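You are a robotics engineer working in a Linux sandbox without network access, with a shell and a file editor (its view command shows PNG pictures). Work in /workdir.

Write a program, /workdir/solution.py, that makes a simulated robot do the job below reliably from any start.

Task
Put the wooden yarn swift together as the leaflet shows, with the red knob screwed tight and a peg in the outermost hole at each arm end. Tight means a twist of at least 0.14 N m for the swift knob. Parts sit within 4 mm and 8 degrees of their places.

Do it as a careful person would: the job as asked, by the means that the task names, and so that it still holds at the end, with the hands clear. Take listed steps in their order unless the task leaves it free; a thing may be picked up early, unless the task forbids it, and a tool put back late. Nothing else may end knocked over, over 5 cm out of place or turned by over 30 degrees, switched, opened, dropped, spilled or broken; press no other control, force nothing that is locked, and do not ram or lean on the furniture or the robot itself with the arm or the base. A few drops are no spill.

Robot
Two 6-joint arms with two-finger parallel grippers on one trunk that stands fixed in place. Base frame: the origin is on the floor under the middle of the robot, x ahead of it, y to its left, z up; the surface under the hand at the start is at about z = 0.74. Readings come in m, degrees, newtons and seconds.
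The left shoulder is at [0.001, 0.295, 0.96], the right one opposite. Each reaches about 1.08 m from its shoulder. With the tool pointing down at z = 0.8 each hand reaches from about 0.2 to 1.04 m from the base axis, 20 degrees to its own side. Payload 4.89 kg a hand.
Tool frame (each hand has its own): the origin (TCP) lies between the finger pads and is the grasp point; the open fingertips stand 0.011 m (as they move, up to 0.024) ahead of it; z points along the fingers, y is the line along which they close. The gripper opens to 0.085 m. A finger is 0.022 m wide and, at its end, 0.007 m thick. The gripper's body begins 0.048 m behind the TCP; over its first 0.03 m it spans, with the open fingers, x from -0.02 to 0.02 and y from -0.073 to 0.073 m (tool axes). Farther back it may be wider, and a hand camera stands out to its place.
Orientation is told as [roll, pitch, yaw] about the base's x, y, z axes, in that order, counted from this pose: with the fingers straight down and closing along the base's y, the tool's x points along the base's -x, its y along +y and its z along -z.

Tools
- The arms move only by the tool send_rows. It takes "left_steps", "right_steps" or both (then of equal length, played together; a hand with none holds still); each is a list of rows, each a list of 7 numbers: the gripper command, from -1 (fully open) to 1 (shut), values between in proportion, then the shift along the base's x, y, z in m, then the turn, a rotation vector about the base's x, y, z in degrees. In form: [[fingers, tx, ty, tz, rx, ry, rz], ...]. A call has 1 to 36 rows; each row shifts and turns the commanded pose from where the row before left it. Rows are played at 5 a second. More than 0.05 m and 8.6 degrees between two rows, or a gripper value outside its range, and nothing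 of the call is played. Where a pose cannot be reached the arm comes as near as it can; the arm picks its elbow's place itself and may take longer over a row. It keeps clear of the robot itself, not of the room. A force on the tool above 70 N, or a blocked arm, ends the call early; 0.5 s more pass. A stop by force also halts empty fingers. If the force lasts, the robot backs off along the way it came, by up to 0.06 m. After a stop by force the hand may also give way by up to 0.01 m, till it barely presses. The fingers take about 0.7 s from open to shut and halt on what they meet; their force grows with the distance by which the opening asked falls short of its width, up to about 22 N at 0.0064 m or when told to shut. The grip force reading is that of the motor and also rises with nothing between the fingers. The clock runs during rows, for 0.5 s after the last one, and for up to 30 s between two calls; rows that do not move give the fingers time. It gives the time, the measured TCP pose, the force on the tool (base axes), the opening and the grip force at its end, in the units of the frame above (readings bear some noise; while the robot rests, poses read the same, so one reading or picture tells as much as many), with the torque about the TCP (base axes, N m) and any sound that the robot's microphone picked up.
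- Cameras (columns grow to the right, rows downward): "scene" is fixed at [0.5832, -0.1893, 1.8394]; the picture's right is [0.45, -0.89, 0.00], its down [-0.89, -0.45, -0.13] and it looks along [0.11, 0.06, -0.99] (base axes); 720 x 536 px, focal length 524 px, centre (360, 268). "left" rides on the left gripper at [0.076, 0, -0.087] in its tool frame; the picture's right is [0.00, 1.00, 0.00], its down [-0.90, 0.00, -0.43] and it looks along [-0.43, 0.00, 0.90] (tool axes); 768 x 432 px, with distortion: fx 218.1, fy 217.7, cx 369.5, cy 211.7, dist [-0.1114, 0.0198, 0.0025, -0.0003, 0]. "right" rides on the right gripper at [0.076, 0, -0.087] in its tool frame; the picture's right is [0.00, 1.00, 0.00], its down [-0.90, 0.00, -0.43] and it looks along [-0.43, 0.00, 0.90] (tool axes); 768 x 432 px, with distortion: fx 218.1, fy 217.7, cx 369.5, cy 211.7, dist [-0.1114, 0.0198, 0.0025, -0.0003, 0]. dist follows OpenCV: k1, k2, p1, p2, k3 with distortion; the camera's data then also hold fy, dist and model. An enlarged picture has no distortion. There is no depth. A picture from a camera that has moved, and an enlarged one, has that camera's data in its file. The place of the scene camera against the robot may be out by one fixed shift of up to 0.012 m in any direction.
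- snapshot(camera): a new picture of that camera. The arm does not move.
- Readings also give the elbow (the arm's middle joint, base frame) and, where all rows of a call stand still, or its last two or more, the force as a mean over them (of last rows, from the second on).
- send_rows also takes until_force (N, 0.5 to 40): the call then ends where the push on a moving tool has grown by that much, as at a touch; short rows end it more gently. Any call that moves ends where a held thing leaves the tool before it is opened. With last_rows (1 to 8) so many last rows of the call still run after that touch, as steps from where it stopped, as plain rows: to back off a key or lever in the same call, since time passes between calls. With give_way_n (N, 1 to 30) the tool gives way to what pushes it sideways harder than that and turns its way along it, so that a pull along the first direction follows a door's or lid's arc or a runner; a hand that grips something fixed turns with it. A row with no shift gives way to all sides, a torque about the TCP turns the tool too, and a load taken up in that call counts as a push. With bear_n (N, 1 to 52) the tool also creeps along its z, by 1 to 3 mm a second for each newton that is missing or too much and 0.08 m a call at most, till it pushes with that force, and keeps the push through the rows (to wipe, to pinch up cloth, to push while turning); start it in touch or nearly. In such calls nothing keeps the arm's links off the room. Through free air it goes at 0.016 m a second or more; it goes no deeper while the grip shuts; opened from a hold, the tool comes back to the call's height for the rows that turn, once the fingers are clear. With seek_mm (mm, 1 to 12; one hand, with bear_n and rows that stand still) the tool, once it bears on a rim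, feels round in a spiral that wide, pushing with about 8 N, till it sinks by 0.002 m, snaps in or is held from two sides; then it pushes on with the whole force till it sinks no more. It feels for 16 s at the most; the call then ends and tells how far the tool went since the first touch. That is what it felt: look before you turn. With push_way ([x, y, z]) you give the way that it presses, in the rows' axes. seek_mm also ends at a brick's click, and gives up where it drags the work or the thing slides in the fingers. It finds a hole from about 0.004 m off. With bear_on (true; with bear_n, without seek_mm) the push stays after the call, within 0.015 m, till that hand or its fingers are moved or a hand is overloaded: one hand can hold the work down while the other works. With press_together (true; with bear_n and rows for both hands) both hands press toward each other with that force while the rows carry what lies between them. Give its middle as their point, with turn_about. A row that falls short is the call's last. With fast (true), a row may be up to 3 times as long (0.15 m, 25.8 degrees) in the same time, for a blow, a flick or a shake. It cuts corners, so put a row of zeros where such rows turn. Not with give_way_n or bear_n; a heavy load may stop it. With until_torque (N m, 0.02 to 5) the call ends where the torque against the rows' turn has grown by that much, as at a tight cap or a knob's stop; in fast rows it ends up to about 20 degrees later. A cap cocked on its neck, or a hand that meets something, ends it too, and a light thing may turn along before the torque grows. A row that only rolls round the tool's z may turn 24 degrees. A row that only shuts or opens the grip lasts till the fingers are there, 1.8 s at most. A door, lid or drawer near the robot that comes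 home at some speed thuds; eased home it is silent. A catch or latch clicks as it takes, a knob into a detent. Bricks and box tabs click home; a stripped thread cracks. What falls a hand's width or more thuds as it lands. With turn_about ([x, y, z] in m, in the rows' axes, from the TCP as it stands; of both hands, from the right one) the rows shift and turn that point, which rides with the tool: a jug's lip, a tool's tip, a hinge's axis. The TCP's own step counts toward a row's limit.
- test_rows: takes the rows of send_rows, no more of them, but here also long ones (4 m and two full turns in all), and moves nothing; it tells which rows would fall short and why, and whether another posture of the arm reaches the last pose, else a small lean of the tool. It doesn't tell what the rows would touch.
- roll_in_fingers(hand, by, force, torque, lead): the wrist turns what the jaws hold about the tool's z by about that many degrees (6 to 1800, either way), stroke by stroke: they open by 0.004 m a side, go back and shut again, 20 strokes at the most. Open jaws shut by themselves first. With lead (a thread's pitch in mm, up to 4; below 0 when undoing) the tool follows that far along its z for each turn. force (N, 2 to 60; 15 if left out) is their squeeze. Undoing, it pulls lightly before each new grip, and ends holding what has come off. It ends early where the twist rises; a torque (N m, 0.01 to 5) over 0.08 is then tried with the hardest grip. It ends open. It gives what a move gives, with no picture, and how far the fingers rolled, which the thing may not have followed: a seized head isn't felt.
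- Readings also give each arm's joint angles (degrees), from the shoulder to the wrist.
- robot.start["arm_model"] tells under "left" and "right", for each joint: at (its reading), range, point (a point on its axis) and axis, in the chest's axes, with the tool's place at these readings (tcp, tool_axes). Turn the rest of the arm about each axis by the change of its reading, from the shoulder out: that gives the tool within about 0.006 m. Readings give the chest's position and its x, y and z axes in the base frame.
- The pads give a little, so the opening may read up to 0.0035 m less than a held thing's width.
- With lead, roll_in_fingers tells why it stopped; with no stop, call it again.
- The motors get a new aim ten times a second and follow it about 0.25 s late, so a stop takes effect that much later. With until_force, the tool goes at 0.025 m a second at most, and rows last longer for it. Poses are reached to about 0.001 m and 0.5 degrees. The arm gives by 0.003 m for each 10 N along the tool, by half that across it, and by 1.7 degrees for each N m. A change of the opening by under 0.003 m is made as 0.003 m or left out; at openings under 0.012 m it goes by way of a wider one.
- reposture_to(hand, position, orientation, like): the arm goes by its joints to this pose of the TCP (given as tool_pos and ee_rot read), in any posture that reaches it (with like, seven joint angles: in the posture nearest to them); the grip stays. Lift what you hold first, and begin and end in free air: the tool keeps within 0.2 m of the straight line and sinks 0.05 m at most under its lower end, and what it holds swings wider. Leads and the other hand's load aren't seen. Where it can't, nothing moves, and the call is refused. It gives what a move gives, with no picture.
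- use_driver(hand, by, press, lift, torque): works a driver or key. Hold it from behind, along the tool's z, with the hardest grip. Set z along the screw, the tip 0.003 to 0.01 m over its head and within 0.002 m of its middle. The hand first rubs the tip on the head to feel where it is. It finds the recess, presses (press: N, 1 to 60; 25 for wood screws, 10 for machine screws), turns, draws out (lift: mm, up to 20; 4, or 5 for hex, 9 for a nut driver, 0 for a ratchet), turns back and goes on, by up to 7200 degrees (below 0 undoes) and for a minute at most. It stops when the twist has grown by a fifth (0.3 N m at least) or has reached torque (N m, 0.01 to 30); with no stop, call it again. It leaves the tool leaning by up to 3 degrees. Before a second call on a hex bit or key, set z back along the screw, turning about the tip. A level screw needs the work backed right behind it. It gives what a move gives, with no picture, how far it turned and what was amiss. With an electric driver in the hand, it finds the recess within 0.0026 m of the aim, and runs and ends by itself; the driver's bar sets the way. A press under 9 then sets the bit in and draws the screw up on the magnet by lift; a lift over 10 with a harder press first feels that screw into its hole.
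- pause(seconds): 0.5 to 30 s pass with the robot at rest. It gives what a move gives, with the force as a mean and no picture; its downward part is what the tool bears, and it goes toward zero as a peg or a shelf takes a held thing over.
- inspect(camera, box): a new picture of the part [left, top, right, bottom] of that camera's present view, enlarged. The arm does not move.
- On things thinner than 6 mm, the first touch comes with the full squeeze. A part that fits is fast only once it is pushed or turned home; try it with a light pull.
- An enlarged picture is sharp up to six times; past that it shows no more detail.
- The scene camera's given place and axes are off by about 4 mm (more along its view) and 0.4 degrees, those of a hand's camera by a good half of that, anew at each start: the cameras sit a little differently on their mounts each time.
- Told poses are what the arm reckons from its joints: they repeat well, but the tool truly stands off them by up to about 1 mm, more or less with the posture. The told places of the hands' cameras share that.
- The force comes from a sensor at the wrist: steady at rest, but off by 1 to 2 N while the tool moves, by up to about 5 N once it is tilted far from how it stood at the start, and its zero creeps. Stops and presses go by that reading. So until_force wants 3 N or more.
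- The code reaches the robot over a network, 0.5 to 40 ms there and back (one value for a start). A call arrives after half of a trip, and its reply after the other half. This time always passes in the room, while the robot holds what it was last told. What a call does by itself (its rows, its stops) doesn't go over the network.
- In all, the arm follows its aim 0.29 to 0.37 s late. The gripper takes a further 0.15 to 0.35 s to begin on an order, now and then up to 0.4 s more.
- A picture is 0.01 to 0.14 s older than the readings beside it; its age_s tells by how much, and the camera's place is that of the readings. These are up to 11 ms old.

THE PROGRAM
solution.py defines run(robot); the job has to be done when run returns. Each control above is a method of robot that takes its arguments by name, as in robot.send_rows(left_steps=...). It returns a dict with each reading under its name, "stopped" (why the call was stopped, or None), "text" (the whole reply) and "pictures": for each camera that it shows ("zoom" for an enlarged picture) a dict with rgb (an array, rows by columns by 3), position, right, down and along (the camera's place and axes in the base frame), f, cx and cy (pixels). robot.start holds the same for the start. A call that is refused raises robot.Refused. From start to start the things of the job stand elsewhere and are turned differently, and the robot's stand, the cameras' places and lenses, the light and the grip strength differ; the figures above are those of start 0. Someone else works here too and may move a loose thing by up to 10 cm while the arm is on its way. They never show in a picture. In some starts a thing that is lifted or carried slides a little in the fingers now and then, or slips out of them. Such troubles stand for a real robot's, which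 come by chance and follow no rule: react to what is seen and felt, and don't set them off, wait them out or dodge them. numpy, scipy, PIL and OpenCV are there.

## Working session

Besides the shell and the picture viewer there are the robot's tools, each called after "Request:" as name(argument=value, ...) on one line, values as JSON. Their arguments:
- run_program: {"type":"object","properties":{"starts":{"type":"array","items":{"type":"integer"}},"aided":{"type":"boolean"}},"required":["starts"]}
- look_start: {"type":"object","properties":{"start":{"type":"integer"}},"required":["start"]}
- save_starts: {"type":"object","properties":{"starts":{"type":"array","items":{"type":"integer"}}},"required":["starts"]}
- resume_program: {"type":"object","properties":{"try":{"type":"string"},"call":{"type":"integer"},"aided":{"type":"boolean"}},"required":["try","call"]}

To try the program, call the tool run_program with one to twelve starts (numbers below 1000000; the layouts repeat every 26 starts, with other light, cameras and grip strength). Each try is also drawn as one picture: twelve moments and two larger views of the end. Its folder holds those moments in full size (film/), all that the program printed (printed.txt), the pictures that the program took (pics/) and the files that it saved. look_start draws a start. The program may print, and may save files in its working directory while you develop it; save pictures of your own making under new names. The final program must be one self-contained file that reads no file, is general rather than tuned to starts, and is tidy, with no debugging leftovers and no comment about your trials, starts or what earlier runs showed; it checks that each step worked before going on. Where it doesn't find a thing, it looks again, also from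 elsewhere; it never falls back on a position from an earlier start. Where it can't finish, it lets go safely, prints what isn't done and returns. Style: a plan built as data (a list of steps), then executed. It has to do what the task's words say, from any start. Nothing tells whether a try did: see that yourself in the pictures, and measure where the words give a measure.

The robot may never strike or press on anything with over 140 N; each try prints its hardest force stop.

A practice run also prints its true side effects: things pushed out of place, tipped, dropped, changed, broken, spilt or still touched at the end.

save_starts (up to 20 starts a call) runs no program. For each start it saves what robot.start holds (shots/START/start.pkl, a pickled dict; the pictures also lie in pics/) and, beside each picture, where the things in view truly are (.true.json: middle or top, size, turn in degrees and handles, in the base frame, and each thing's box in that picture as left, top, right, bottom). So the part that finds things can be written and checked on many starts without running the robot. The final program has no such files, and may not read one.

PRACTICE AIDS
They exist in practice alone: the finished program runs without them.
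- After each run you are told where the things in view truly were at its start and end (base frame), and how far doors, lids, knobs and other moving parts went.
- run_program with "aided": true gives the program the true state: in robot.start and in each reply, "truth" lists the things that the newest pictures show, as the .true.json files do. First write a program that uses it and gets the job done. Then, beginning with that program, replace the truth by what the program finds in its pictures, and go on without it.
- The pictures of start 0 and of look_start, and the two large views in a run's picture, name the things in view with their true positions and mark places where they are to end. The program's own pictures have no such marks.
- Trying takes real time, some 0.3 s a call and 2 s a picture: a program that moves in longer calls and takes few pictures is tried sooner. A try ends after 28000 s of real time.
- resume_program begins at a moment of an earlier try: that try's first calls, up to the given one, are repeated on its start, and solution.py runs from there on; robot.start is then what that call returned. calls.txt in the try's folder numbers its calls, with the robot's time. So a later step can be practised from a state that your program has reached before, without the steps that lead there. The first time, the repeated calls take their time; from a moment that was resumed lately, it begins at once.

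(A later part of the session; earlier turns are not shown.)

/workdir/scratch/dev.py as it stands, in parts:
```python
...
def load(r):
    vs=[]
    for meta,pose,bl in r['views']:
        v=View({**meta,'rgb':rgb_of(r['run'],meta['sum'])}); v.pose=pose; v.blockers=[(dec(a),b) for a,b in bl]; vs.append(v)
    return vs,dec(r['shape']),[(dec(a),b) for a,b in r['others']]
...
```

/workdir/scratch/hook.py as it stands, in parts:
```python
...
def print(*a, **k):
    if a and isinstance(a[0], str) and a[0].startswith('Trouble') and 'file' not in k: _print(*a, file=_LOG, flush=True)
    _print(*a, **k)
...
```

```bash
cd /workdir && cat scratch/hook.py scratch/l.sh; scratch/l.sh 057_start61 283 392 170
```

```text
# ======== DEV HOOK ========
import pickle, time, os, sys
np.set_printoptions(precision=1, suppress=True, linewidth=200)
_LOG = open('log.txt', 'w')
def log(*a, out=False):
    print(*a, file=_LOG, flush=True)
    if out: print(*a)
def _ps(p): return f"{p[:3,3]*1000} yaw {yaw_of(p):.1f} sl {min(slant(p),180-slant(p)):.1f}"
_NAMES = {v: k for k, v in list(globals().items()) if isinstance(v, Shape)}
_SEEN = set()
class _Proxy:
    def __init__(s, r): s.r = r; s.n = 0; s.pics = 0; s.start = r.start; s.Refused = r.Refused; s.t = 0; s.drop = None; s.step = 0
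    def __getattr__(s, name):
        f = getattr(s.r, name)
        def call(**k):
            s.n += 1; rep = f(**k); s.t = rep.get('t', s.t)
            for p in rep.get('pictures', {}).values(): p['no'] = s.n
            h = k.get('hand') or k.get('camera') or ('left' if 'left_steps' in k else 'right')
            if name in ('inspect', 'snapshot'): log(f'#{s.n} {name} {h} {k.get("box","")}')
            elif h + '_tool_pos' in rep:
                rows = k.get(h + '_steps', []); o = {a: b for a, b in k.items() if not a.endswith('_steps')}
                log(f'#{s.n} t{s.t} {name[:4]} {h[0]} {len(rows)}r d{np.sum(rows,0)[1:4]*1000 if rows else ""} {o or ""} -> {np.array(rep[h+"_tool_pos"])*1000} {rep[h+"_ee_rot"]} w{rep[h+"_width"]*1000:.1f} F{rep[h+"_force"]} T{rep[h+"_torque"]} {rep["stopped"] or ""} {rep.get("sound","")} e{rep[h+"_joint angles"][3]}')
                txt = ' | '.join(l for l in rep['text'].split('\n') if l.strip() and 'joints allow' not in l and not l.startswith(('left_', 'right_', 'chest', 't:')))
                if txt not in _SEEN and not rep['stopped'] or name != 'send_rows' or any(k in txt.lower() for k in ('sound', 'heard', 'short', 'reach')): log('   TEXT', txt)
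                _SEEN.add(txt)
            return rep
        def dropping(**k):
            key = s.drop and s.drop['hand'].name + '_steps'
            if not s.drop or key not in k: return call(**k)
            if not s.drop['hand'].held: s.drop = None; return call(**k)
            if s.drop['skip'] > 0: s.drop['skip'] -= 1; return call(**k)
            d, s.drop = s.drop, None
            rows = k[key]; n = int(d['share'] * len(rows)); g = 1 - 2 * (d['hand'].width + 0.016) / 0.085
            log(f"   INJECT drop of {d['hand'].held.name} at row {n} of {len(rows)}", out=True)
            call(**{key: (rows[:n] + [[g, *r[1:]] for r in rows[n:n + 4]] + [[g, 0, 0, 0, 0, 0, 0]] * 3)[:36]}, **{a: b for a, b in k.items() if a == 'until_force'})
            call(**{key: [[g, 0, 0, 0, 0, 0, 0]]})
            rep = call(**{key: [[1, 0, 0, 0, 0, 0, 0]]}); rep['stopped'] = 'injected'
            return rep
        return dropping if name == 'send_rows' else call
_vi = View.__init__
def _vinit(self, picture, *a, **k):
    _vi(self, picture, *a, **k); self.no = picture.get('no', 0)
    self.meta = {k: v for k, v in picture.items() if k != 'rgb'}; self.meta['sum'] = int(np.asarray(picture['rgb']).astype(np.int64).sum())
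_gs = gripper_shape
def gripper_shape(w):
    s = _gs(w); s.w = w; return s
def _enc(sh): return _NAMES.get(sh) or (('grip', sh.w) if hasattr(sh, 'w') else [(_enc(m.shape), m.pose) for m in sh.pieces])
_REC = open('fits.pkl', 'wb')
View.__init__ = _vinit
_count = [0]
def _draw(view, shape, pose, others, name):
    im = view.rgb.astype(np.uint8).copy()
    e, px, n = view.edges(shape, pose, others)
    for p, q, k in zip(px, n, e.kinds):
        cv2.line(im, tuple(((p + q * 1.5) * 16).astype(int)), tuple(((p + q * 5) * 16).astype(int)), [(255,255,0),(0,255,0),(0,255,255),(255,0,255),(0,128,255)][k], 1, cv2.LINE_AA, 4)
    cv2.imwrite(name, im[..., ::-1], [cv2.IMWRITE_JPEG_QUALITY, 85])
_refine = refine
def refine(views, shape, guess, spread, play=2 * MM, others=(), prior=None):
    fit = _refine(views, shape, guess, spread, play, others, prior)
    if sys._getframe(1).f_code.co_name == 'polished': return fit
    nm = _NAMES.get(shape, 'GROUP'); _count[0] += 1
    fr = sys._getframe(1); loc = fr.f_locals if fr.f_code.co_name == 'locate' else None
    pickle.dump(dict(n=_count[0], caller=(fr.f_back if loc else fr).f_code.co_name, views=[(v.meta, v.pose, [(_enc(a), b) for a, b in v.blockers]) for v in views], shape=_enc(shape), guess=guess, spread=spread, play=play,
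        others=[(_enc(a), b) for a, b in others], prior=prior, fit=tuple(fit), locate={k: loc[k] for k in ('guess', 'reach', 'turn_reach', 'height')} if loc else None), _REC); _REC.flush()
    log(f'   fit{_count[0]} {nm} #{views[0].no} {_ps(fit.pose)} d{(fit.pose-guess)[:3,3]*1000} score {fit.score:.2f} ' + ' '.join(f'{k}:{v:.2f}' for k, v in sorted(fit.marks.items())))
    if views[0].distortion is None and shape is not LEAFLET: _draw(views[0], shape, fit.pose, others, f'f{_count[0]:03d}_{nm}.jpg')
    return fit
_lf = locate_fallen; _SEEKS = open('seeks.pkl', 'wb')
def locate_fallen(views, shape, guess, reach, others):
    t = time.process_time(); fit = _lf(views, shape, guess, reach, others); _count[0] += 1; nm = _NAMES[shape]
    pickle.dump(dict(n=_count[0], views=[(v.meta, v.pose, [(_enc(a), b) for a, b in v.blockers]) for v in views], shape=nm, guess=guess, reach=reach, others=[(_enc(a), b) for a, b in others], fit=tuple(fit)), _SEEKS); _SEEKS.flush()
    log(f'   SEEK{_count[0]} {nm} guess {guess[:2,3]*1000} -> ' + (f'{_ps(fit.pose)} tilt {slant(fit.pose):.0f} score {fit.score:.2f}' if fit.pose is not None else 'none'), f'{time.process_time()-t:.0f}s', out=True)
    for i, v in enumerate(views): _draw(v, shape, guess if fit.pose is None else fit.pose, others, f's{_count[0]:03d}_{i}_{nm}.jpg')
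    return fit
_cal = calibrate
def calibrate(views, shape, guess, others):
    m, fits = _cal(views, shape, guess, others)
    log('   CALIB', m[:3,3]*1000, np.round(turn_between(np.eye(3), m[:3,:3]), 2).tolist(), 'bar', _ps(fits[0].pose), [round(f.score, 2) for f in fits])
    return m, fits
def _wrap(cls, name, show):
    f = getattr(cls, name)
    def g(self, *a, **k):
        t = time.time(); r = f(self, *a, **k); show(self, a, r, time.time() - t); return r
    setattr(cls, name, g)
_wrap(Handler, 'choose_grip', lambda s, a, r, t: log(f'   GRIP {t:.1f}s', (r[0].name, r[1].name, 'cost', round(r[2].cost, 1), round(r[3].cost, 1), 'open', round(r[3].opening*1000), _ps(r[3].pose @ r[2].tool)) if r else None))
_wrap(Handler, 'lower', lambda s, a, r, t: log(f'   LOWER left {r*1000:.1f} of {a[2]*1000:.0f}', out=False))
_wrap(Looker, 'measure_hold', lambda s, a, r, t: log('   HOLD', a[0].hold[:3,3]*1000, turn_between(DOWN, a[0].hold[:3,:3])))
_SEATS = [p[2] for p in PLAN if len(p) > 2 and isinstance(p[2], Seat)] + OUTER_HOLES
def _save(w, name):
    r = w.robot; views = w.bench.map.views if w.bench.map else []
    st = dict(step=r.step, top=w.bench.map.top if w.bench.map else None, site=w.site, call=r.n,
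              things=[{k: _SEATS.index(v) if k == 'seat' and v else v for k, v in t.__dict__.items() if k != 'shape'} for t in w.bench.things],
              hands=[dict(aim=h.aim, opening=h.opening, mount=h.mount, offset=h.offset, camera=h.camera, hold=h.hold, held=w.bench.things.index(h.held) if h.held else None) for h in w.hands])
    pickle.dump(st, open(name, 'wb'))
def _load(robot, run_dir, k):
    st = pickle.load(open(f'{run_dir}/state{k}.pkl', 'rb')); s0 = pickle.load(open(f'{run_dir}/start.pkl', 'rb'))
    now = robot.start; robot.start = s0; w = Worker(robot); robot.n = st['call']
    pickle.dump(s0, open('start.pkl', 'wb'))
    w.site = st['site']
    w.bench.map = TableMap.__new__(TableMap); w.bench.map.top = st['top']; w.bench.map.views = []
    for t, d in zip(w.bench.things, st['things']):
        t.__dict__.update(d); t.seat = None if t.seat is None else _SEATS[t.seat]
        if not isinstance(t.taken_from, list): t.taken_from = []
    robot.step = st.get('step', k) if isinstance(k, str) else k
    for h, d in zip(w.hands, st['hands']):
        h.__dict__.update(d); h.held = None if d['held'] is None else w.bench.things[d['held']]; h.pose = h.aim; h.width = h.opening
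        if h.name + '_tool_pos' in now: h.read(now)
    return w
_print = print
def print(*a, **k):
    if a and isinstance(a[0], str) and a[0].startswith('Trouble') and 'file' not in k: _print(*a, file=_LOG, flush=True)
    _print(*a, **k)
_rec = Worker.recover
def _recover(self):
    _save(self, f'staterec{self.robot.n}.pkl'); log(f'== RECOVER call {self.robot.n} t {self.robot.t}', out=True); _rec(self)
Worker.recover = _recover
_wrap(Worker, 'twist_in', lambda s, a, r, t: log(f'   TWIST {r} left {((a[0].pose @ a[0].hold)[2,3]-0.791)*1000:.1f}', out=not r))
_wrap(Worker, 'wrench', lambda s, a, r, t: log(f'   WRENCH {r:.2f}', out=True))
_wrap(Looker, 'verify', lambda s, a, r, t: log(f'   VERIFY {a[0].name} {r.score:.2f}'))
RESUME = None; _DONE = []
def run(robot):
    import traceback
    robot = _Proxy(robot); t0 = time.time()
    if RESUME: w = _load(robot, *RESUME)
    else:
        pickle.dump(dict(robot.start), open('start.pkl', 'wb')); w = Worker(robot)
    try:
        for k, (name, action, *details) in enumerate(PLAN):
            if k < robot.step: continue
            robot.step = k
            if RESUME and isinstance(RESUME[1], str) and not _DONE:
                def action(w, *d, inner=action):
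                    if not _DONE: _DONE.append(1); w.recover()
                    return inner(w, *d)
            if 'before' in globals() and before(w, k) == 'stop': break
            _save(w, f'state{k}.pkl'); log(f'== {k} {name} (call {robot.n}, t {robot.t}, real {time.time()-t0:.0f})')
            w.carry_out(action, details)
        _save(w, f'state{len(PLAN)}.pkl'); log(f'== end {len(PLAN)} (call {robot.n}, t {robot.t}, real {time.time()-t0:.0f})', out=True)
        if 'extra' in globals(): extra(w)
        else: w.stand_down()
    except Exception:
        log(traceback.format_exc()); log(f'FAILED in step {k} call {robot.n}:', traceback.format_exc().strip().split('\n')[-1], out=True)
        w.stand_down()
#!/bin/bash
# l.sh run from to : log lines between call numbers
awk -v a=$2 -v b=$3 '/^#/{n=substr($1,2)+0} n>=a&&n<=b' /workdir/runs/$1/log.txt | grep -v "^#.*inspect" | sed "s/stopped in row/STOP/; s/(\(left\|right\) hand): the force on the tool changed by as much as was asked.*//; s/{'until_force': \([0-9.]*\)}/uf\1/; s/np.float64//; s/  */ /g; s/ send / /; s/\[ /[/g" | cut -c1-${4:-190}
#283 t783.8 r 36r d[0. 0. 0.] {'bear_n': 5.8, 'push_way': [0, 0, -1]} -> [991.2 -38.5 849.9] [0.9, -32.8, 20.0] w15.6 F[-0.4, 0.9, 5.4] T[-0.03, -0.16, -0.13] e33.9
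 TWIST True left -16.5
#284 t786.1 r 8r d[-4.1 -0.5 16.3] -> [987.5 -39.8 863.6] [-0.2, -35.6, 20.7] w15.6 F[-1.9, -0.3, -0.3] T[0.04, -0.15, -0.02] e38.7
#285 t787.4 r 3r d[-0.3 0.5 2.7] -> [987. -39.1 866.4] [0.1, -36.1, 20.0] w15.6 F[0.3, 0.0, 0.2] T[-0.01, -0.23, -0.05] e39.3
#286 t788.7 r 1r d[0. 0. 0.] -> [987.1 -39. 866.1] [0.2, -36.0, 20.0] w29.6 F[-1.4, 0.2, 0.5] T[-0.02, -0.12, -0.07] e39.2
#287 t790.7 r 7r d[0. 0. 45.] -> [987.1 -39.4 911.7] [0.2, -36.0, 20.0] w29.6 F[-0.9, 0.7, 0.2] T[-0.09, -0.09, -0.08] e37.5
 fit168 GROUP #288 [986.5 -39.5 788.8] yaw 0.1 sl 0.0 d[-0.6 -0.7 -0.2] score 0.74 end:1.00 side:0.96 sockets:0.25
 fit169 GROUP #288 [987.9 -39.1 787.1] yaw 0.2 sl 1.2 d[-0.3 -0.4 2.1] score 0.86 end:1.00 side:1.00 sockets:0.57
 fit170 PEG #288 [987.9 -39.1 789.3] yaw 0.2 sl 1.8 d[0. -0. 0.1] score 1.00 body:1.00
 fit171 PEG #288 [987.9 -39.1 789.3] yaw 0.2 sl 1.8 d[0. -0. -4.9] score 1.00 body:1.00
 fit172 PEG #288 [987.9 -39.1 789.3] yaw 0.2 sl 1.8 d[0. -0. -9.9] score 1.00 body:1.00
== 14 put in the second peg (call 288, t 790.7, real 1257)
 GRIP 0.7s ('right', 'peg', 'cost', 0.0, (0.2), 'open', 30, '[895.7 -669.1 820. ] yaw -155.6 sl 0.0')
#289 t797.1 r 20r d[-91.5 -629.9 -45.6] -> [895.6 -669.4 865.5] [-0.2, -0.2, 24.1] w45.6 F[-0.6, 0.2, 0.0] T[-0.04, -0.1, 0.0] e37.2
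 fit173 PEG #290 [897.1 -670.2 746.6] yaw -35.6 sl 0.0 d[-0.2 0.2 0.6] score 0.88 body:0.88
#291 t799.1 r 6r d[1.5 -0.8 -9.8] -> [897. -669.7 855.8] [-0.2, -0.2, 24.1] w29.6 F[0.1, -0.2, 0.8] T[0.04, 0.02, 0.01] e37.2
#292 t802.0 r 11r d[0. 0. -35.1] uf5 -> [897.3 -669.7 821.1] [-0.2, -0.2, 24.1] w29.6 F[-0.2, -0.1, 0.5] T[0.01, -0.03, 0.02] e39.6
#293 t803.5 r 1r d[0. 0. 0.] -> [897.2 -669.7 821.1] [-0.2, -0.2, 24.1] w16.0 F[-0.1, -0.2, 0.6] T[0.03, -0.02, 0.01] e39.6
#294 t805.3 r 6r d[0. 0. 30.] -> [897.1 -669.6 851.2] [-0.2, -0.2, 24.1] w16.0 F[-0.4, 0.6, 0.2] T[-0.09, -0.05, 0.0] e37.7
#295 t813.8 r 36r d[-247. 645.1 53.4] -> [650.2 -25.9 903.8] [0.0, -0.2, 20.1] w15.6 F[-0.4, 0.2, -0.1] T[-0.02, -0.09, 0.01] e80.4
#296 t814.8 r 2r d[0. 0. 0.] -> [650.1 -26. 903.6] [0.0, -0.2, 20.1] w15.6 F[0.1, 0.1, -0.1] T[-0.01, 0.01, 0.0] e80.5
 fit174 PEG #297 [649.7 -26.2 828.9] yaw 20.1 sl 1.0 d[-0.5 -0.6 0.4] score 0.69 body:0.69
 fit175 PEG #297 [649.7 -26.3 828.9] yaw 20.1 sl 1.0 d[-0.3 -0.2 0.5] score 0.71 body:0.71
 fit176 PEG #297 [651.7 -25.3 823.7] yaw 20.1 sl 1.3 d[-0.1 0.1 0.3] score 0.80 body:0.80
 HOLD [-1.5 -0.2 79.1] [-0.4 1.5 0. ]
 fit177 GROUP #298 [608. -40. 789.2] yaw -0.2 sl 0.0 d[0.1 -0.6 0.2] score 0.85 end:0.67 side:1.00 sockets:0.90
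#299 t817.3 r 7r d[-45.6 -15.4 4.8] -> [604.5 -41.3 908.2] [-0.5, -1.8, 20.1] w15.6 F[0.1, -0.4, 0.3] T[0.07, 0.02, 0.0] e90.8
#300 t819.2 r 6r d[-0.5 0.8 -17.3] -> [604. -40.9 891.5] [-0.5, -1.8, 20.1] w15.6 F[-0.8, 0.4, 0.1] T[-0.06, -0.1, 0.0] e91.9
#301 t823.6 r 22r d[0. 0. -25.6] uf3 -> [604.1 -40.7 871.5] [-0.5, -1.8, 20.1] w15.6 F[0.1, 1.0, 1.9] T[-0.14, -0.04, 0.0] STOP 19 
#302 t825.7 r 7r d[-4.1 -0. -0.3] {'bear_n': 6.1, 'push_way': [0, 0, -1]} -> [600.2 -40.2 869.4] [-1.7, -4.6, 20.1] w15.6 F[0.0, -0.5, 4.4] T[0.03, -0.18, 0.0] e95.7
#303 t833.6 r 36r d[0. 0. 0.] {'bear_n': 6.1, 'push_way': [0, 0, -1]} -> [600.2 -40.3 867.8] [-1.6, -4.7, 20.1] w15.6 F[-0.6, 1.1, 5.8] T[-0.13, 0.01, -0.01] e96.0
#304 t841.6 r 36r d[0. 0. 0.] {'bear_n': 6.1, 'push_way': [0, 0, -1]} -> [600.5 -40.1 867.4] [-1.4, -4.5, 19.9] w15.6 F[-1.3, 0.6, 5.7] T[-0.07, -0.07, -0.01] e95.7
 TWIST False left -3.1
#305 t844.5 r 11r d[4.3 -0.2 33.1] -> [604.4 -40.7 898. ] [-0.3, -1.5, 20.3] w15.6 F[-0.4, 0.1, 0.4] T[-0.01, -0.06, -0.01] e91.2
#306 t845.8 r 3r d[0.1 0.2 2.9] -> [604.4 -40.6 901. ] [-0.3, -1.5, 20.3] w15.6 F[-0.5, 0.1, -0.4] T[-0.01, -0.08, -0.01] e91.0
#307 t847.7 r 6r d[42.3 15.3 7.8] -> [646.7 -25.3 909.2] [-0.7, -1.3, 19.8] w15.6 F[-0.8, 0.3, -0.1] T[-0.05, -0.12, -0.01] e81.5
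 fit178 PEG #308 [649.4 -25.6 830.4] yaw 19.8 sl 1.1 d[-0.5 -0.2 0.9] score 0.77 body:0.77
 fit179 PEG #308 [649.4 -25.6 830.5] yaw 19.8 sl 0.8 d[-0.5 -0.1 1. ] score 0.73 body:0.73
 fit180 PEG #308 [651.6 -24.8 825.5] yaw 19.8 sl 2.7 d[-0.1 0. 1. ] score 0.66 body:0.66
 fit181 PEG #308 [654. -23.6 819.8] yaw 19.8 sl 1.4 d[0.1 0.1 0.3] score 0.55 body:0.55
 fit182 PEG #308 [656.1 -22.5 814.9] yaw 19.8 sl 0.5 d[-0.2 -0.2 0.5] score 0.63 body:0.63
 fit183 PEG #308 [658. -21.7 809.8] yaw 19.8 sl 2.5 d[-0.1 -0. 0.4] score 0.58 body:0.58
 fit184 PEG #308 [661.2 -20.2 803.4] yaw 19.8 sl 1.0 d[-0.2 -0.1 -1. ] score 0.49 body:0.49
 fit185 PEG #308 [649.9 -25.4 829.5] yaw 19.8 sl 0.4 d[0.5 0.2 -0.9] score 0.79 body:0.79
 HOLD [-1.5 -0.2 79.1] [-0.4 1.5 0. ]
 fit186 GROUP #309 [608.8 -39.7 789. ] yaw -0.4 sl 0.0 d[0.7 0.3 -0. ] score 0.86 end:0.63 side:1.00 sockets:0.96
#310 t850.4 r 7r d[-41.6 -15. -0. ] -> [605.3 -39.8 909.1] [-0.7, -1.2, 19.8] w15.6 F[-0.3, 0.0, 0.1] T[0.02, -0.04, 0.0] e89.9
#311 t852.3 r 6r d[0.1 0.1 -18.3] -> [605.6 -40.1 890.8] [-0.7, -1.2, 19.8] w15.6 F[0.1, 0.1, 0.3] T[-0.01, 0.01, 0.0] e91.0
#312 t854.2 r 6r d[-0.2 0.4 -0. ] -> [605.6 -39.9 890. ] [-0.7, -1.2, 19.8] w15.6 F[-0.3, 0.2, 0.3] T[-0.03, -0.05, 0.01] e91.1
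#313 t858.9 r 21r d[0. 0. -24.3] uf3 -> [605.6 -39.4 869.9] [-0.7, -1.2, 19.8] w15.6 F[-0.1, 0.1, 2.8] T[0.0, 0.01, 0.01] STOP 21 
#314 t861.0 r 7r d[-4.1 -0. -0.3] {'bear_n': 6.3, 'push_way': [0, 0, -1]} -> [601.6 -39.4 868.4] [-1.5, -4.1, 19.8] w15.6 F[-0.5, -0.7, 4.7] T[0.08, 0.01, -0.01] e95.0
#315 t869.1 r 36r d[0. 0. 0.] {'bear_n': 6.3, 'push_way': [0, 0, -1]} -> [601.1 -39.3 867.1] [-1.5, -4.4, 19.9] w15.6 F[-0.9, 0.4, 6.9] T[-0.06, -0.02, -0.01] e95.4
#316 t877.1 r 36r d[0. 0. 0.] {'bear_n': 6.3, 'push_way': [0, 0, -1]} -> [601.2 -39.6 867.4] [-1.6, -4.1, 19.7] w15.6 F[0.2, 0.1, 5.6] T[0.03, -0.04, 0.01] e95.2
 TWIST False left -3.1
#317 t880.0 r 11r d[4.1 -0.9 33.6] -> [605.1 -40.5 898. ] [-0.5, -1.3, 19.7] w15.6 F[0.3, 0.5, -0.1] T[-0.07, 0.04, -0.01] e90.9
#318 t881.2 r 3r d[0.1 0.3 2.7] -> [605.4 -39.9 901.1] [-0.5, -1.3, 19.7] w15.6 F[-0.6, 0.2, -0.4] T[-0.01, -0.09, -0.01] e90.6
#319 t883.1 r 6r d[42.4 15.1 8. ] -> [648.1 -24.6 908.8] [-0.5, -1.3, 19.7] w15.6 F[-0.9, 0.4, 0.8] T[-0.06, -0.13, 0.01] e81.3
 fit187 PEG #320 [650.9 -24.9 830.3] yaw 19.7 sl 0.6 d[-0.6 -0.2 1.3] score 0.74 body:0.74
 fit188 PEG #320 [651.1 -24.8 829.9] yaw 19.7 sl 0.5 d[-0.5 -0.1 1. ] score 0.83 body:0.83
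 fit189 PEG #320 [651.5 -24.7 829. ] yaw 19.7 sl 0.2 d[0.4 0.1 -1. ] score 0.83 body:0.83
 HOLD [-1.4 -0.2 79.1] [-0.4 1.5 -0. ]
 fit190 GROUP #321 [608.8 -40.1 788.9] yaw -0.4 sl 0.0 d[1.2 -0.4 -0.1] score 0.86 end:0.63 side:0.98 sockets:0.98
#322 t885.6 r 7r d[-42.3 -15.4 -0.1] -> [605.8 -40.3 909.2] [-0.5, -1.3, 19.7] w15.6 F[-0.4, 0.5, 0.2] T[-0.04, -0.07, -0.01] e90.0
#323 t887.5 r 6r d[-0.3 -0. -18.5] -> [605.5 -40.2 890.4] [-0.5, -1.3, 19.7] w15.6 F[0.3, 0.5, -0.1] T[-0.07, 0.03, 0.01] e91.2
#324 t892.1 r 21r d[0. 0. -24.7] uf3 -> [605.5 -39.7 870.2] [-0.5, -1.3, 19.7] w15.6 F[-1.1, -0.5, 2.0] T[0.09, -0.17, 0.01] STOP 20 
#325 t894.1 r 7r d[-4.1 -0. -0.3] {'bear_n': 5.9, 'push_way': [0, 0, -1]} -> [601.2 -40.4 868.3] [-1.4, -4.3, 19.7] w15.6 F[0.9, 0.3, 4.1] T[-0.04, 0.03, 0.0] e95.4
#326 t902.1 r 36r d[0. 0. 0.] {'bear_n': 5.9, 'push_way': [0, 0, -1]} -> [601.1 -40.3 867.6] [-1.2, -4.5, 19.6] w15.6 F[-0.7, -0.1, 5.4] T[0.01, -0.07, 0.0] e95.7
#327 t910.0 r 36r d[0. 0. 0.] {'bear_n': 5.9, 'push_way': [0, 0, -1]} -> [601.1 -39.6 867.2] [-1.1, -4.2, 19.7] w15.6 F[-0.9, -0.1, 5.6] T[0.0, -0.01, 0.0] e95.4
 TWIST False left -3.3
#328 t912.9 r 11r d[4.2 -0.9 33.5] -> [605.4 -41.4 898.6] [-0.6, -1.5, 19.7] w15.6 F[0.1, 0.1, -0.3] T[0.0, -0.01, -0.01] e91.0
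Trouble: the peg does not go into its hole
== RECOVER call 328 t 912.9
#329 t914.2 l 1r d[0. 0. 0.] -> [498.9 521.1 1048.5] [0.1, -0.1, -0.1] w58.0 F[0.2, 0.5, -0.2] T[-0.09, 0.04, -0.01] e110.5
#330 t915.4 l 3r d[0. 0. 0.] -> [498.9 521.1 1048.5] [0.1, -0.1, -0.1] w58.0 F[0.3, -0.1, 0.0] T[0.0, 0.07, 0.0] e110.5
#331 t917.1 r 5r d[0. 0. 17.4] -> [605.5 -41.5 915.6] [-0.6, -1.5, 19.7] w15.6 F[-0.9, 0.8, -0.1] T[-0.11, -0.13, -0.02] e89.9
#332 t918.4 r 3r d[-0.2 1. 2.5] -> [605.1 -40.2 918.3] [-0.6, -1.5, 19.7] w15.6 F[0.2, 1.5, -0.2] T[-0.21, 0.02, -0.02] e89.6
#333 t926.8 r 36r d[288.3 -629.7 -47.3] -> [892.7 -670.2 871.5] [-0.5, -1.4, 14.1] w15.6 F[-0.3, 0.3, 0.4] T[-0.04, -0.04, 0.01] e39.9
#334 t927.8 r 2r d[0. 0. 0.] -> [892.7 -669.9 871.5] [-0.5, -1.4, 14.1] w15.6 F[-0.1, 0.1, 0.2] T[0.0, -0.03, 0.02] e39.9
 fit191 PEG #335 [894.3 -670.5 793.7] yaw 14.1 sl 0.3 d[-1.7 -0.5 2.3] score 0.69 body:0.69
 fit192 PEG #335 [894.2 -670.5 793.8] yaw 14.1 sl 0.3 d[-1. -0.3 2.4] score 0.67 body:0.67
 fit193 PEG #335 [896.3 -670.1 789.3] yaw 14.2 sl 2.7 d[-0.8 -0.4 3. ] score 0.77 body:0.77
 fit194 PEG #335 [896.3 -670.1 784.5] yaw 14.2 sl 2.6 d[-0.5 -0.3 3.2] score 0.52 body:0.52
 fit195 PEG #335 [890.2 -671.5 775. ] yaw 14.1 sl 0.9 d[-0.1 -0.1 -1.4] score 0.37 body:0.37
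 fit196 PEG #335 [892. -671. 769.9] yaw 14.1 sl 1.1 d[0.3 0.1 -1.5] score 0.53 body:0.53
 fit197 PEG #335 [893.6 -670.7 765.6] yaw 14.1 sl 0.4 d[-0. -0.1 -0.8] score 0.46 body:0.46
 HOLD [-1.7 -0.4 81.2] [0. -1.4 0. ]
#336 t929.5 r 3r d[3.7 0.5 -7.9] -> [896.8 -669.1 863.8] [-0.2, 1.4, 14.1] w15.6 F[-0.3, -0.3, 0.5] T[0.04, -0.05, 0.0] e34.0
#337 t932.2 r 10r d[0. 0. -27.] uf4.0 -> [896.8 -669.2 836.9] [-0.2, 1.3, 14.1] w15.6 F[0.2, 0.5, 1.0] T[-0.04, -0.03, 0.01] e36.1
#338 t933.6 r 10r d[0. 0. -11.] uf4.0 -> [897.8 -669.2 836.4] [-0.2, 1.3, 14.1] w15.6 F[0.7, 0.3, 1.2] T[-0.04, -0.09, 0.0] STOP 4 
 LOWER left 8.5 of 45
#339 t939.6 r 24r d[-132.5 312. 30.5] -> [764.3 -357.1 867. ] [0.1, 1.5, -9.6] w15.6 F[0.3, 0.3, 0.2] T[-0.02, 0.03, 0.0] e81.5
 fit198 PEG #340 [764. -357.1 785.1] yaw -9.5 sl 0.8 d[0.1 0.1 -0.1] score 0.81 body:0.81
 fit199 PEG #340 [763.9 -357.3 785.2] yaw -9.5 sl 0.2 d[-0.1 -0.2 0.1] score 0.74 body:0.74
 HOLD [-1.7 -0.5 81.2] [0. -1.4 0. ]
#341 t941.0 r 3r d[-0. 0.1 -10. ] -> [764.4 -357.2 856.7] [0.1, 1.5, -9.6] w15.6 F[0.2, 0.1, 0.9] T[-0.01, 0.01, 0.01] e82.0
#342 t943.7 r 10r d[0. 0. -27.] uf4.0 -> [764.6 -357. 829.5] [0.1, 1.5, -9.6] w15.6 F[-0.3, 0.2, 0.5] T[-0.03, -0.05, 0.01] e83.2
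#343 t946.4 r 10r d[0. 0. -11.] uf4.0 -> [764.4 -357.2 818.2] [0.1, 1.5, -9.6] w15.6 F[0.3, 0.2, 0.6] T[-0.03, 0.04, 0.01] e83.6
 LOWER left -3.7 of 45
#344 t947.6 r 1r d[0. 0. 0.] -> [764.4 -357.2 818.3] [0.1, 1.5, -10.1] w30.4 F[-0.2, 0.5, 0.7] T[-0.06, -0.03, 0.01] e83.6
#345 t949.7 r 7r d[0. 0. 45.] -> [764.2 -357.2 863.9] [0.1, 1.5, -10.1] w30.4 F[-0.1, 0.1, -0.3] T[-0.02, -0.02, 0.0] e81.7
 fit200 PEG #346 [762.4 -357.2 740.3] yaw -10.0 sl 0.0 d[0.3 -0.2 0.3] score 0.87 body:0.87
#347 t951.7 r 6r d[0. 0. 76.8] -> [764.3 -357.3 940.6] [0.1, 1.5, -10.1] w30.4 F[0.4, -0.6, 0.1] T[0.08, 0.05, 0.0] e76.6
#348 t955.6 l 14r d[220.3 -380. 46.7] -> [718.7 140.6 1095.2] [0.2, -10.1, -0.3] w84.8 F[-0.6, 0.3, 0.2] T[-0.04, -0.06, -0.01] e70.4
#349 t958.8 r 8r d[-45.4 -42.6 156.8] -> [718.6 -399.3 1097.5] [0.4, -9.7, 0.1] w85.2 F[-0.5, -0.3, 0.2] T[0.03, -0.06, 0.0] e81.4
#350 snapshot left 
#351 snapshot right 
 fit201 GROUP #350 [795. -37.2 739.9] yaw 45.6 sl 0.0 d[0.2 -0.9 -0.1] score 0.85 body:0.85 end:0.80 notch:0.79 side:0.91 sockets:0.91
 fit202 GROUP #350 [794.8 -36.6 739.8] yaw 45.7 sl 0.0 d[0.5 -0.2 -0.2] score 0.92 body:0.80 end:1.00 side:0.93 sockets:0.97
 fit203 GROUP #350 [796.1 -39.1 739.9] yaw 45.4 sl 0.0 d[0.4 -1.2 -0.1] score 0.96 body:0.95 end:0.96 side:0.97
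 fit204 RACK #351 [911.7 -591.5 739.4] yaw -36.0 sl 0.0 d[-0.2 -0. -0.6] score 0.98 end:0.99 lip:0.92 notch:1.00 side:1.00
 fit205 RACK #352 [913.2 -591.1 738.5] yaw -35.9 sl 0.0 d[0.4 -0.3 -0.9] score 1.00 end:1.00 lip:1.00 notch:1.00 side:1.00
 VERIFY rack 0.99
 fit206 PEG #351 [759.8 -357.7 739.9] yaw -10.0 sl 0.0 d[-0.8 -0.8 -0.1] score 0.91 body:0.91
 fit207 PEG #353 [760.7 -357. 740.6] yaw -10.0 sl 0.0 d[-0.3 -0.1 0.7] score 0.91 body:0.91
 VERIFY peg 0.91
 GRIP 0.0s ('right', 'peg', 'cost', 0.0, (0.0), 'open', 30, '[760.7 -357. 814. ] yaw 170.0 sl 0.0')
#354 t965.2 l 14r d[-220.3 380. -46.7] -> [498.7 520.5 1048.5] [-0.1, 0.0, -0.3] w84.8 F[0.0, -0.5, -0.5] T[0.05, 0.01, 0.0] e110.4
#355 t968.5 r 10r d[40.8 42.7 -237.8] -> [759.8 -356.9 859.5] [0.2, 0.1, -9.9] w46.4 F[-0.2, 0.5, -0.2] T[-0.06, -0.04, 0.0] e84.2
 fit208 PEG #356 [762.5 -357.3 740.2] yaw -10.0 sl 0.0 d[-0.2 0. 0.2] score 0.84 body:0.84
#357 t970.5 r 6r d[2.7 -0.4 -9.8] -> [762.7 -357.3 849.3] [0.2, 0.1, -9.9] w30.4 F[0.1, 0.1, 0.1] T[-0.02, 0.01, 0.01] e84.1
#358 t973.2 r 10r d[0. 0. -34.6] uf5 -> [762.3 -357.3 815.2] [0.2, 0.1, -9.9] w30.4 F[-0.7, 0.2, 0.0] T[-0.04, -0.11, 0.01] e85.5
#359 t974.7 r 1r d[0. 0. 0.] -> [762.3 -357.4 815.2] [0.2, 0.1, -9.9] w15.6 F[-0.7, 0.2, 0.4] T[-0.02, -0.11, 0.01] e85.5
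#360 t976.6 r 6r d[0. 0. 30.] -> [762.1 -357.4 845.1] [0.2, 0.1, -9.9] w15.2 F[-0.2, 0.2, -0.2] T[-0.02, -0.04, 0.0] e84.4
#361 t982.2 r 21r d[-114.2 334.1 59.5] -> [648.3 -22.8 904.5] [0.5, 0.0, 19.9] w15.2 F[0.1, 0.1, 0.6] T[-0.02, -0.02, 0.0] e80.3
 fit209 PEG #362 [648.8 -22.3 828.3] yaw 19.9 sl 1.2 d[0.9 0.1 -0.7] score 0.49 body:0.49
 fit210 PEG #362 [649. -22.3 828.2] yaw 19.9 sl 1.1 d[-1.3 -0.3 -0.7] score 0.48 body:0.48
 fit211 PEG #362 [649. -22.4 824.7] yaw 19.9 sl 1.0 d[-1.3 -0.4 0.8] score 0.59 body:0.59
 fit212 PEG #362 [648.8 -22.3 818.3] yaw 19.9 sl 1.6 d[-0.8 -0.1 -0.6] score 0.57 body:0.57
 fit213 PEG #362 [644.3 -24.1 811.6] yaw 19.9 sl 5.4 d[-4.2 -1.5 -2.4] score 0.74 body:0.74
 fit214 PEG #362 [647.5 -23. 805.5] yaw 19.9 sl 1.1 d[1.6 0.6 -3.5] score 0.70 body:0.70
 fit215 PEG #362 [647.9 -22.7 802.2] yaw 19.9 sl 0.7 d[0.9 0.5 -1.8] score 0.90 body:0.90
 HOLD [0.2 -0.4 101.3] [-0.1 0.4 0. ]
 fit216 GROUP #363 [609.1 -38.4 789. ] yaw -0.8 sl 0.0 d[0.7 0.1 -0. ] score 0.50 end:0.63 side:0.69 sockets:0.19
 fit217 GROUP #363 [607.6 -39.7 792.1] yaw 0.6 sl 1.2 d[0.4 -1.2 -0.9] score 0.40 end:0.37 side:0.50 sockets:0.34
 fit218 GROUP #363 [609.1 -38.4 782.4] yaw -0.8 sl 1.2 d[0.7 0.1 -2.6] score 0.94 end:0.93 side:1.00 sockets:0.88
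#364 t985.2 r 7r d[-40. -14.9 20.2] -> [608.3 -38.1 924.3] [0.1, -0.5, 19.9] w15.2 F[0.2, 0.7, 0.3] T[-0.08, 0.03, -0.01] e87.7
#365 t987.0 r 6r d[-0. -0.3 -17.9] -> [608.3 -38.7 906.7] [0.2, -0.5, 19.9] w15.2 F[-0.3, 0.1, 1.1] T[0.0, -0.01, 0.01] e89.0
#366 t989.7 r 22r d[0. 0. -25.3] uf3 -> [608.1 -38.3 899.5] [0.2, -0.5, 19.9] w15.2 F[-0.1, 0.5, 2.2] T[-0.05, 0.0, -0.01] STOP 11 
#367 t991.8 r 7r d[-5.3 0. -0.2] {'bear_n': 7.1, 'push_way': [0, 0, -1]} -> [603.2 -38.3 897. ] [-0.7, -3.1, 19.8] w15.2 F[-0.1, -0.3, 5.4] T[0.07, 0.05, 0.0] e92.4
#368 t999.7 r 36r d[0. 0. 0.] {'bear_n': 7.1, 'push_way': [0, 0, -1]} -> [602.9 -38. 896.3] [-1.0, -3.3, 19.9] w15.2 F[-0.8, 1.0, 7.1] T[-0.12, -0.01, -0.02] e92.7
#369 t1007.6 r 36r d[0. 0. 0.] {'bear_n': 7.1, 'push_way': [0, 0, -1]} -> [603.2 -38.1 896.3] [-0.8, -3.3, 20.1] w15.2 F[-1.0, 0.4, 6.8] T[-0.08, -0.09, -0.01] e92.6
 TWIST False left 3.5
#370 t1009.9 r 8r d[5.4 -0.1 20.1] -> [608. -38.3 913.7] [-0.1, -0.3, 20.2] w15.2 F[-0.5, 0.2, 0.1] T[-0.02, -0.08, -0.01] e88.3
#371 t1011.2 r 3r d[0.3 0.2 2.7] -> [608. -38.3 916.5] [-0.1, -0.3, 19.6] w15.2 F[0.0, 0.4, -0.7] T[-0.05, 0.0, -0.01] e88.1
#372 t1013.1 r 6r d[42.5 14.8 14.6] -> [650.9 -23.3 931. ] [-0.1, -0.6, 19.2] w15.2 F[-0.1, 0.5, 0.1] T[-0.06, -0.02, -0.01] e78.5
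 fit219 PEG #373 [652.2 -23.7 827.9] yaw 19.2 sl 0.7 d[0.1 0.1 -1. ] score 0.88 body:0.88
 fit220 PEG #373 [652.2 -23.7 828.9] yaw 19.2 sl 0.2 d[0. 0. 1.] score 0.91 body:0.91
 HOLD [0. -0.4 101.3] [-0.1 0.4 0. ]
 fit221 GROUP #374 [609. -40.1 789. ] yaw -0.2 sl 0.0 d[1.1 -0.5 -0. ] score 0.87 end:0.67 side:0.98 sockets:0.98
#375 t1015.5 r 7r d[-42.7 -16.6 -0. ] -> [608.1 -39.6 931. ] [-0.1, -0.6, 19.2] w15.2 F[0.0, -0.1, 0.3] T[0.02, 0.0, -0.01] e87.5
#376 t1017.4 r 6r d[-0.3 -0.3 -18. ] -> [607.8 -40.1 912.7] [-0.1, -0.6, 19.2] w15.2 F[0.0, -0.4, 0.1] T[0.06, -0.01, 0.01] e88.9
#377 t1021.4 r 21r d[0. 0. -24.7] uf3 -> [608.1 -39.7 897. ] [-0.1, -0.6, 19.2] w15.2 F[0.3, -0.2, 1.8] T[0.04, 0.1, 0.0] STOP 17 
#378 t1023.5 r 7r d[-5.3 -0. -0.2] {'bear_n': 6.1, 'push_way': [0, 0, -1]} -> [602.8 -39.8 893.9] [-1.1, -3.3, 19.3] w15.2 F[-0.8, 0.0, 3.9] T[0.01, -0.19, 0.0] e93.0
#379 t1031.4 r 36r d[0. 0. 0.] {'bear_n': 6.1, 'push_way': [0, 0, -1]} -> [602.8 -39.6 883.7] [-1.0, -3.6, 19.1] w15.6 F[-1.6, -0.2, 5.4] T[-0.08, -0.15, -0.04] e93.8
#380 t1039.3 r 36r d[0. 0. 0.] {'bear_n': 6.1, 'push_way': [0, 0, -1]} -> [602.8 -39.9 879. ] [-1.2, -3.6, 19.0] w15.6 F[-0.8, 0.3, 6.5] T[-0.08, -0.11, -0.06] e94.0
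#381 t1047.3 r 36r d[0. 0. 0.] {'bear_n': 6.1, 'push_way': [0, 0, -1]} -> [602.8 -39.8 879.1] [-1.1, -3.6, 18.7] w15.6 F[-0.6, -0.1, 6.3] T[-0.01, -0.07, -0.05] e94.0
 TWIST True left -13.7
#382 t1049.3 r 7r d[5.3 0.1 14. ] -> [607.8 -40.2 890.7] [0.0, -0.1, 19.1] w15.6 F[0.2, 0.2, 0.0] T[-0.03, 0.0, -0.03] e89.9
#383 t1050.6 r 1r d[0. 0. 0.] -> [607.8 -40.2 890.8] [0.0, -0.1, 19.6] w30.4 F[-0.1, 0.0, 0.1] T[0.0, -0.02, -0.01] e89.9
#384 t1052.7 r 7r d[0. 0. 45.] -> [608.1 -39.9 935.6] [0.0, -0.2, 19.6] w30.4 F[0.0, 0.4, 0.1] T[-0.06, -0.01, -0.01] e86.8
 fit222 GROUP #385 [608.9 -40.2 789. ] yaw 0.0 sl 0.0 d[-0.1 -0.1 -0. ] score 0.69 end:0.67 side:0.83 sockets:0.56
 fit223 GROUP #385 [608.2 -40.6 791.7] yaw 0.0 sl 1.2 d[0.3 -0.6 -1.3] score 0.74 end:1.00 side:0.84 sockets:0.38
 fit224 GROUP #385 [609.5 -39.9 786.3] yaw -0.1 sl 1.2 d[-0.7 0.2 1.3] score 0.76 end:0.63 side:0.77 sockets:0.88
 fit225 GROUP #385 [607. -41.3 796.1] yaw 0.9 sl 2.4 d[1.4 -0.1 -1. ] score 0.55 end:0.70 side:0.58 sockets:0.38
 fit226 GROUP #385 [610.6 -39.2 781.4] yaw -0.4 sl 2.4 d[-0.9 -0.3 0.3] score 0.47 end:0.57 side:0.45 sockets:0.40
 fit227 PEG #385 [609.5 -40.1 792. ] yaw -0.1 sl 0.3 d[-0.1 -0.2 3.7] score 0.87 body:0.87
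 fit228 PEG #385 [609.5 -40.1 792. ] yaw -0.1 sl 0.3 d[-0.1 -0.2 -1.3] score 0.87 body:0.87
 fit229 PEG #385 [609.5 -40.1 792. ] yaw -0.1 sl 0.3 d[-0.1 -0.2 -6.3] score 0.87 body:0.87
Trouble: the peg is not in its place
== RECOVER call 385 t 1052.7
#386 t1054.3 l 1r d[0. 0. 0.] -> [498.8 520.5 1048.5] [-0.1, 0.0, -0.3] w84.8 F[-1.3, 0.4, -0.2] T[-0.07, -0.16, -0.03] e110.4
#387 t1055.6 l 3r d[0. 0. 0.] -> [498.8 520.5 1048.5] [-0.1, 0.0, -0.3] w84.8 F[-1.7, 0.1, -0.2] T[-0.05, -0.22, -0.01] e110.4
#388 t1056.9 r 1r d[0. 0. 0.] -> [608.1 -39.9 935.5] [0.0, -0.1, 19.6] w40.4 F[0.2, 0.5, 0.2] T[-0.07, 0.02, -0.01] e86.8
#389 t1058.2 r 3r d[0. 0. 2.7] -> [607.9 -39.9 938.2] [0.0, -0.1, 19.6] w40.4 F[-0.3, 0.2, -0.2] T[-0.03, -0.03, -0.01] e86.6
#390 t1059.5 r 3r d[0.2 0.1 2.5] -> [608.1 -39.9 940.2] [0.0, -0.1, 19.1] w40.4 F[0.0, 0.2, 0.4] T[-0.03, -0.01, -0.01] e86.5
#391 t1064.0 r 19r d[-108.1 -640.2 110. ] -> [500. -680.3 1050. ] [0.3, 0.1, -0.2] w40.4 F[-0.4, 0.3, -0.1] T[-0.04, -0.05, -0.01] e101.8
#392 t1067.5 l 14r d[220.3 -380. 46.7] -> [718.6 140.3 1095.4] [-0.2, -10.0, -0.1] w84.8 F[-1.7, 0.4, -0.4] T[-0.07, -0.22, -0.02] e70.4
```

```bash
cd /workdir && cat scratch/dev.py | head -50; cat scratch/ed.py; ls runs | tail -30 | tr '\n' ' '; cat > scratch/t40.py <<'E'
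import pickle, glob, collections, numpy as np, os
def recs(p):
    f=open(p,'rb')
    while True:
        try: yield pickle.load(f)
        except Exception: return
S=collections.defaultdict(list)
for p in sorted(glob.glob('/workdir/runs/0[45]*/fits.pkl')):
    run=p.split('/')[-2]
    for r in recs(p):
        if r['caller']=='fit_body' and r['locate'] and r['locate']['reach']>0.002:
            wide='dist' in r['views'][0][0]
            S[(wide,len(r['shape']))].append((r['fit'][1],run,r['n']))
for k in sorted(S):
    v=sorted(S[k]); print(k,len(v),'median %.2f'%v[len(v)//2][0],[(round(a,2),b,c) for a,b,c in v[:10] if '57_start56' not in b][:5])
print([(k,round(a,2)) for k in S for a,b,c in S[k] if '57_start56' in b])
E
python scratch/t40.py
```

```text
import sys,glob,json,time,pickle
import numpy as np
from PIL import Image
for f in sorted(glob.glob('/workdir/src/*.py')): exec(compile(open(f).read(),f,'exec'))
np.set_printoptions(precision=2,suppress=True,linewidth=170)
def pic(path):
    d=json.load(open(path.replace('.png','.json')))
    for k in ('position','right','down','along','dist'):
        if k in d: d[k]=np.array(d[k],float)
    d['rgb']=np.array(Image.open(path).convert('RGB')); return d
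def draw(view,items,others=(),scale=1):
    im=cv2.resize(view.rgb.astype(np.uint8),None,fx=scale,fy=scale,interpolation=cv2.INTER_CUBIC)
    col=[(255,255,0),(0,255,0),(0,255,255),(255,0,255),(0,128,255)]
    for sh,pose in items:
        e,px,n=view.edges(sh,pose,others)
        for p,q,k in zip(px,n,e.kinds):
            p=(p+0.5)*scale-0.5
            cv2.line(im,tuple((p*16).astype(int)),tuple(((p+q*3)*16).astype(int)),col[k],1,cv2.LINE_AA,4)
    return im
def sheet(ims,cols,out):
    h=max(i.shape[0] for i in ims); w=max(i.shape[1] for i in ims)
    W=np.zeros((h*((len(ims)+cols-1)//cols),w*cols,3),np.uint8)
    for k,i in enumerate(ims): W[k//cols*h:k//cols*h+i.shape[0],k%cols*w:k%cols*w+i.shape[1]]=i
    Image.fromarray(W).save(out)
def show(f): return f"{f.pose[:3,3]*1000} yaw {yaw_of(f.pose):.2f} slant {slant(f.pose):.2f} score {f.score:.2f} "+' '.join(f'{k}:{v:.2f}' for k,v in sorted(f.marks.items()))
def dec(e):
    if isinstance(e,str): return globals()[e]
    if isinstance(e,tuple): return gripper_shape(e[1])
    return group(np.eye(4),[(dec(a),b) for a,b in e])
_idx={}
def rgb_of(run,total):
    if run not in _idx:
        _idx[run]={int(np.array(Image.open(f).convert('RGB')).astype(np.int64).sum()):f for f in glob.glob(f'/workdir/runs/{run}/pics/*.png')}
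    return np.array(Image.open(_idx[run][total]).convert('RGB'))
def records(run):
    f=open(f'/workdir/runs/{run}/fits.pkl','rb')
    while True:
        try: r=pickle.load(f)
        except EOFError: return
        r['run']=run; yield r
def load(r):
    vs=[]
    for meta,pose,bl in r['views']:
        v=View({**meta,'rgb':rgb_of(r['run'],meta['sum'])}); v.pose=pose; v.blockers=[(dec(a),b) for a,b in bl]; vs.append(v)
    return vs,dec(r['shape']),[(dec(a),b) for a,b in r['others']]
def replay(r):
    vs,sh,ot=load(r); L=r['locate']
    return (locate(vs,sh,L['guess'],L['reach'],L['turn_reach'],L['height'],ot) if L else refine(vs,sh,r['guess'],r['spread'],r['play'],ot,r['prior'])),vs,sh,ot
def sub(f,*pairs):
    s=open('/workdir/src/'+f).read()
    for a,b in pairs:
        assert a in s,(f,a)
        s=s.replace(a,b)
    open('/workdir/src/'+f,'w').write(s)
def cut(f,start,end,new):
    s=open('/workdir/src/'+f).read()
    a=s.index(start); b=s.index(end,a+1) if end else len(s)
    open('/workdir/src/'+f,'w').write(s[:a]+new+s[b:])
050_start32 051_start32 052_start32 053_start32 054_start32 055_start32 056_start40 056_start41 056_start42 056_start43 056_start44 056_start45 056_start46 056_start47 056_start48 056_start49 056_start50 056_start51 057_start47 057_start52 057_start53 057_start54 057_start55 057_start56 057_start57 057_start58 057_start59 057_start60 057_start61 057_start62 (False, 1) 104 median 0.77 []
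(False, 2) 90 median 0.72 [(0.39, '056_start51', 84), (0.44, '042_start23', 234), (0.45, '056_start41', 86), (0.45, '056_start48', 87), (0.47, '056_start47', 87)]
(False, 3) 90 median 0.73 [(0.51, '057_start61', 104), (0.53, '057_start47', 96), (0.58, '056_start42', 97), (0.59, '040_start17', 98), (0.61, '056_start41', 96)]
(False, 4) 87 median 0.76 [(0.48, '042_start29', 308), (0.52, '056_start41', 106), (0.53, '056_start49', 134), (0.54, '056_start45', 108), (0.54, '056_start47', 106)]
(False, 5) 86 median 0.65 [(0.41, '056_start40', 137), (0.42, '056_start47', 127), (0.42, '056_start50', 120), (0.42, '056_start49', 146), (0.43, '056_start45', 120)]
(False, 6) 82 median 0.74 [(0.5, '056_start47', 141), (0.51, '057_start60', 149), (0.55, '042_start7', 223), (0.58, '056_start41', 128), (0.59, '042_start28', 152)]
(False, 7) 61 median 0.73 [(0.4, '056_start41', 147), (0.43, '056_start49', 175), (0.44, '056_start47', 156), (0.47, '056_start48', 147), (0.5, '042_start25', 174)]
(False, 8) 11 median 0.68 [(0.63, '057_start61', 158), (0.64, '057_start58', 170), (0.64, '057_start55', 144), (0.66, '057_start53', 151), (0.67, '057_start52', 159)]
(True, 1) 25 median 0.82 [(0.74, '042_start4', 177), (0.77, '042_start23', 112), (0.79, '042_start13', 94), (0.8, '057_start58', 78), (0.8, '040_start15', 99)]
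(True, 2) 18 median 0.82 [(0.68, '048_start31', 65), (0.78, '042_start23', 180), (0.79, '042_start27', 103), (0.8, '042_start4', 204), (0.8, '042_start23', 213)]
(True, 3) 13 median 0.83 [(0.76, '042_start4', 259), (0.77, '042_start4', 244), (0.77, '046_start23', 1), (0.79, '042_start27', 128), (0.81, '042_start29', 241)]
(True, 4) 10 median 0.77 [(0.69, '042_start27', 177), (0.72, '042_start29', 266), (0.76, '042_start29', 276), (0.77, '042_start4', 284), (0.77, '042_start27', 163)]
(True, 5) 20 median 0.77 [(0.55, '042_start4', 305), (0.58, '042_start4', 317), (0.59, '042_start27', 217), (0.59, '042_start27', 225), (0.59, '042_start27', 201)]
(True, 6) 41 median 0.88 [(0.71, '042_start25', 137), (0.74, '042_start25', 128), (0.77, '057_start57', 197), (0.81, '057_start57', 211), (0.81, '042_start32', 136)]
(True, 7) 5 median 0.80 [(0.75, '042_start7', 246), (0.8, '042_start7', 256), (0.8, '042_start25', 160), (0.81, '042_start7', 235), (0.88, '042_start28', 160)]
(True, 8) 3 median 0.83 [(0.8, '042_start28', 182), (0.83, '042_start25', 182), (0.85, '042_start7', 279)]
(True, 9) 13 median 0.85 [(0.8, '057_start61', 230), (0.8, '042_start25', 205), (0.81, '056_start47', 191), (0.81, '056_start42', 191), (0.83, '042_start7', 298)]
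(True, 10) 2 median 0.78 [(0.19, '049_start25', 8), (0.78, '049_start25', 9)]
(True, 11) 2 median 0.82 [(0.76, '056_start42', 220), (0.82, '057_start53', 187)]
[((False, 1), 0.47), ((False, 1), 0.57), ((False, 1), 0.44), ((False, 1), 0.42), ((False, 1), 0.44), ((False, 1), 0.41), ((False, 1), 0.41), ((False, 1), 0.43), ((False, 1), 0.37), ((False, 1), 0.34), ((False, 1), 0.48), ((False, 1), 0.35), ((True, 1), 0.31), ((True, 1), 0.46), ((True, 1), 0.45), ((True, 1), 0.53), ((True, 1), 0.47)]
```

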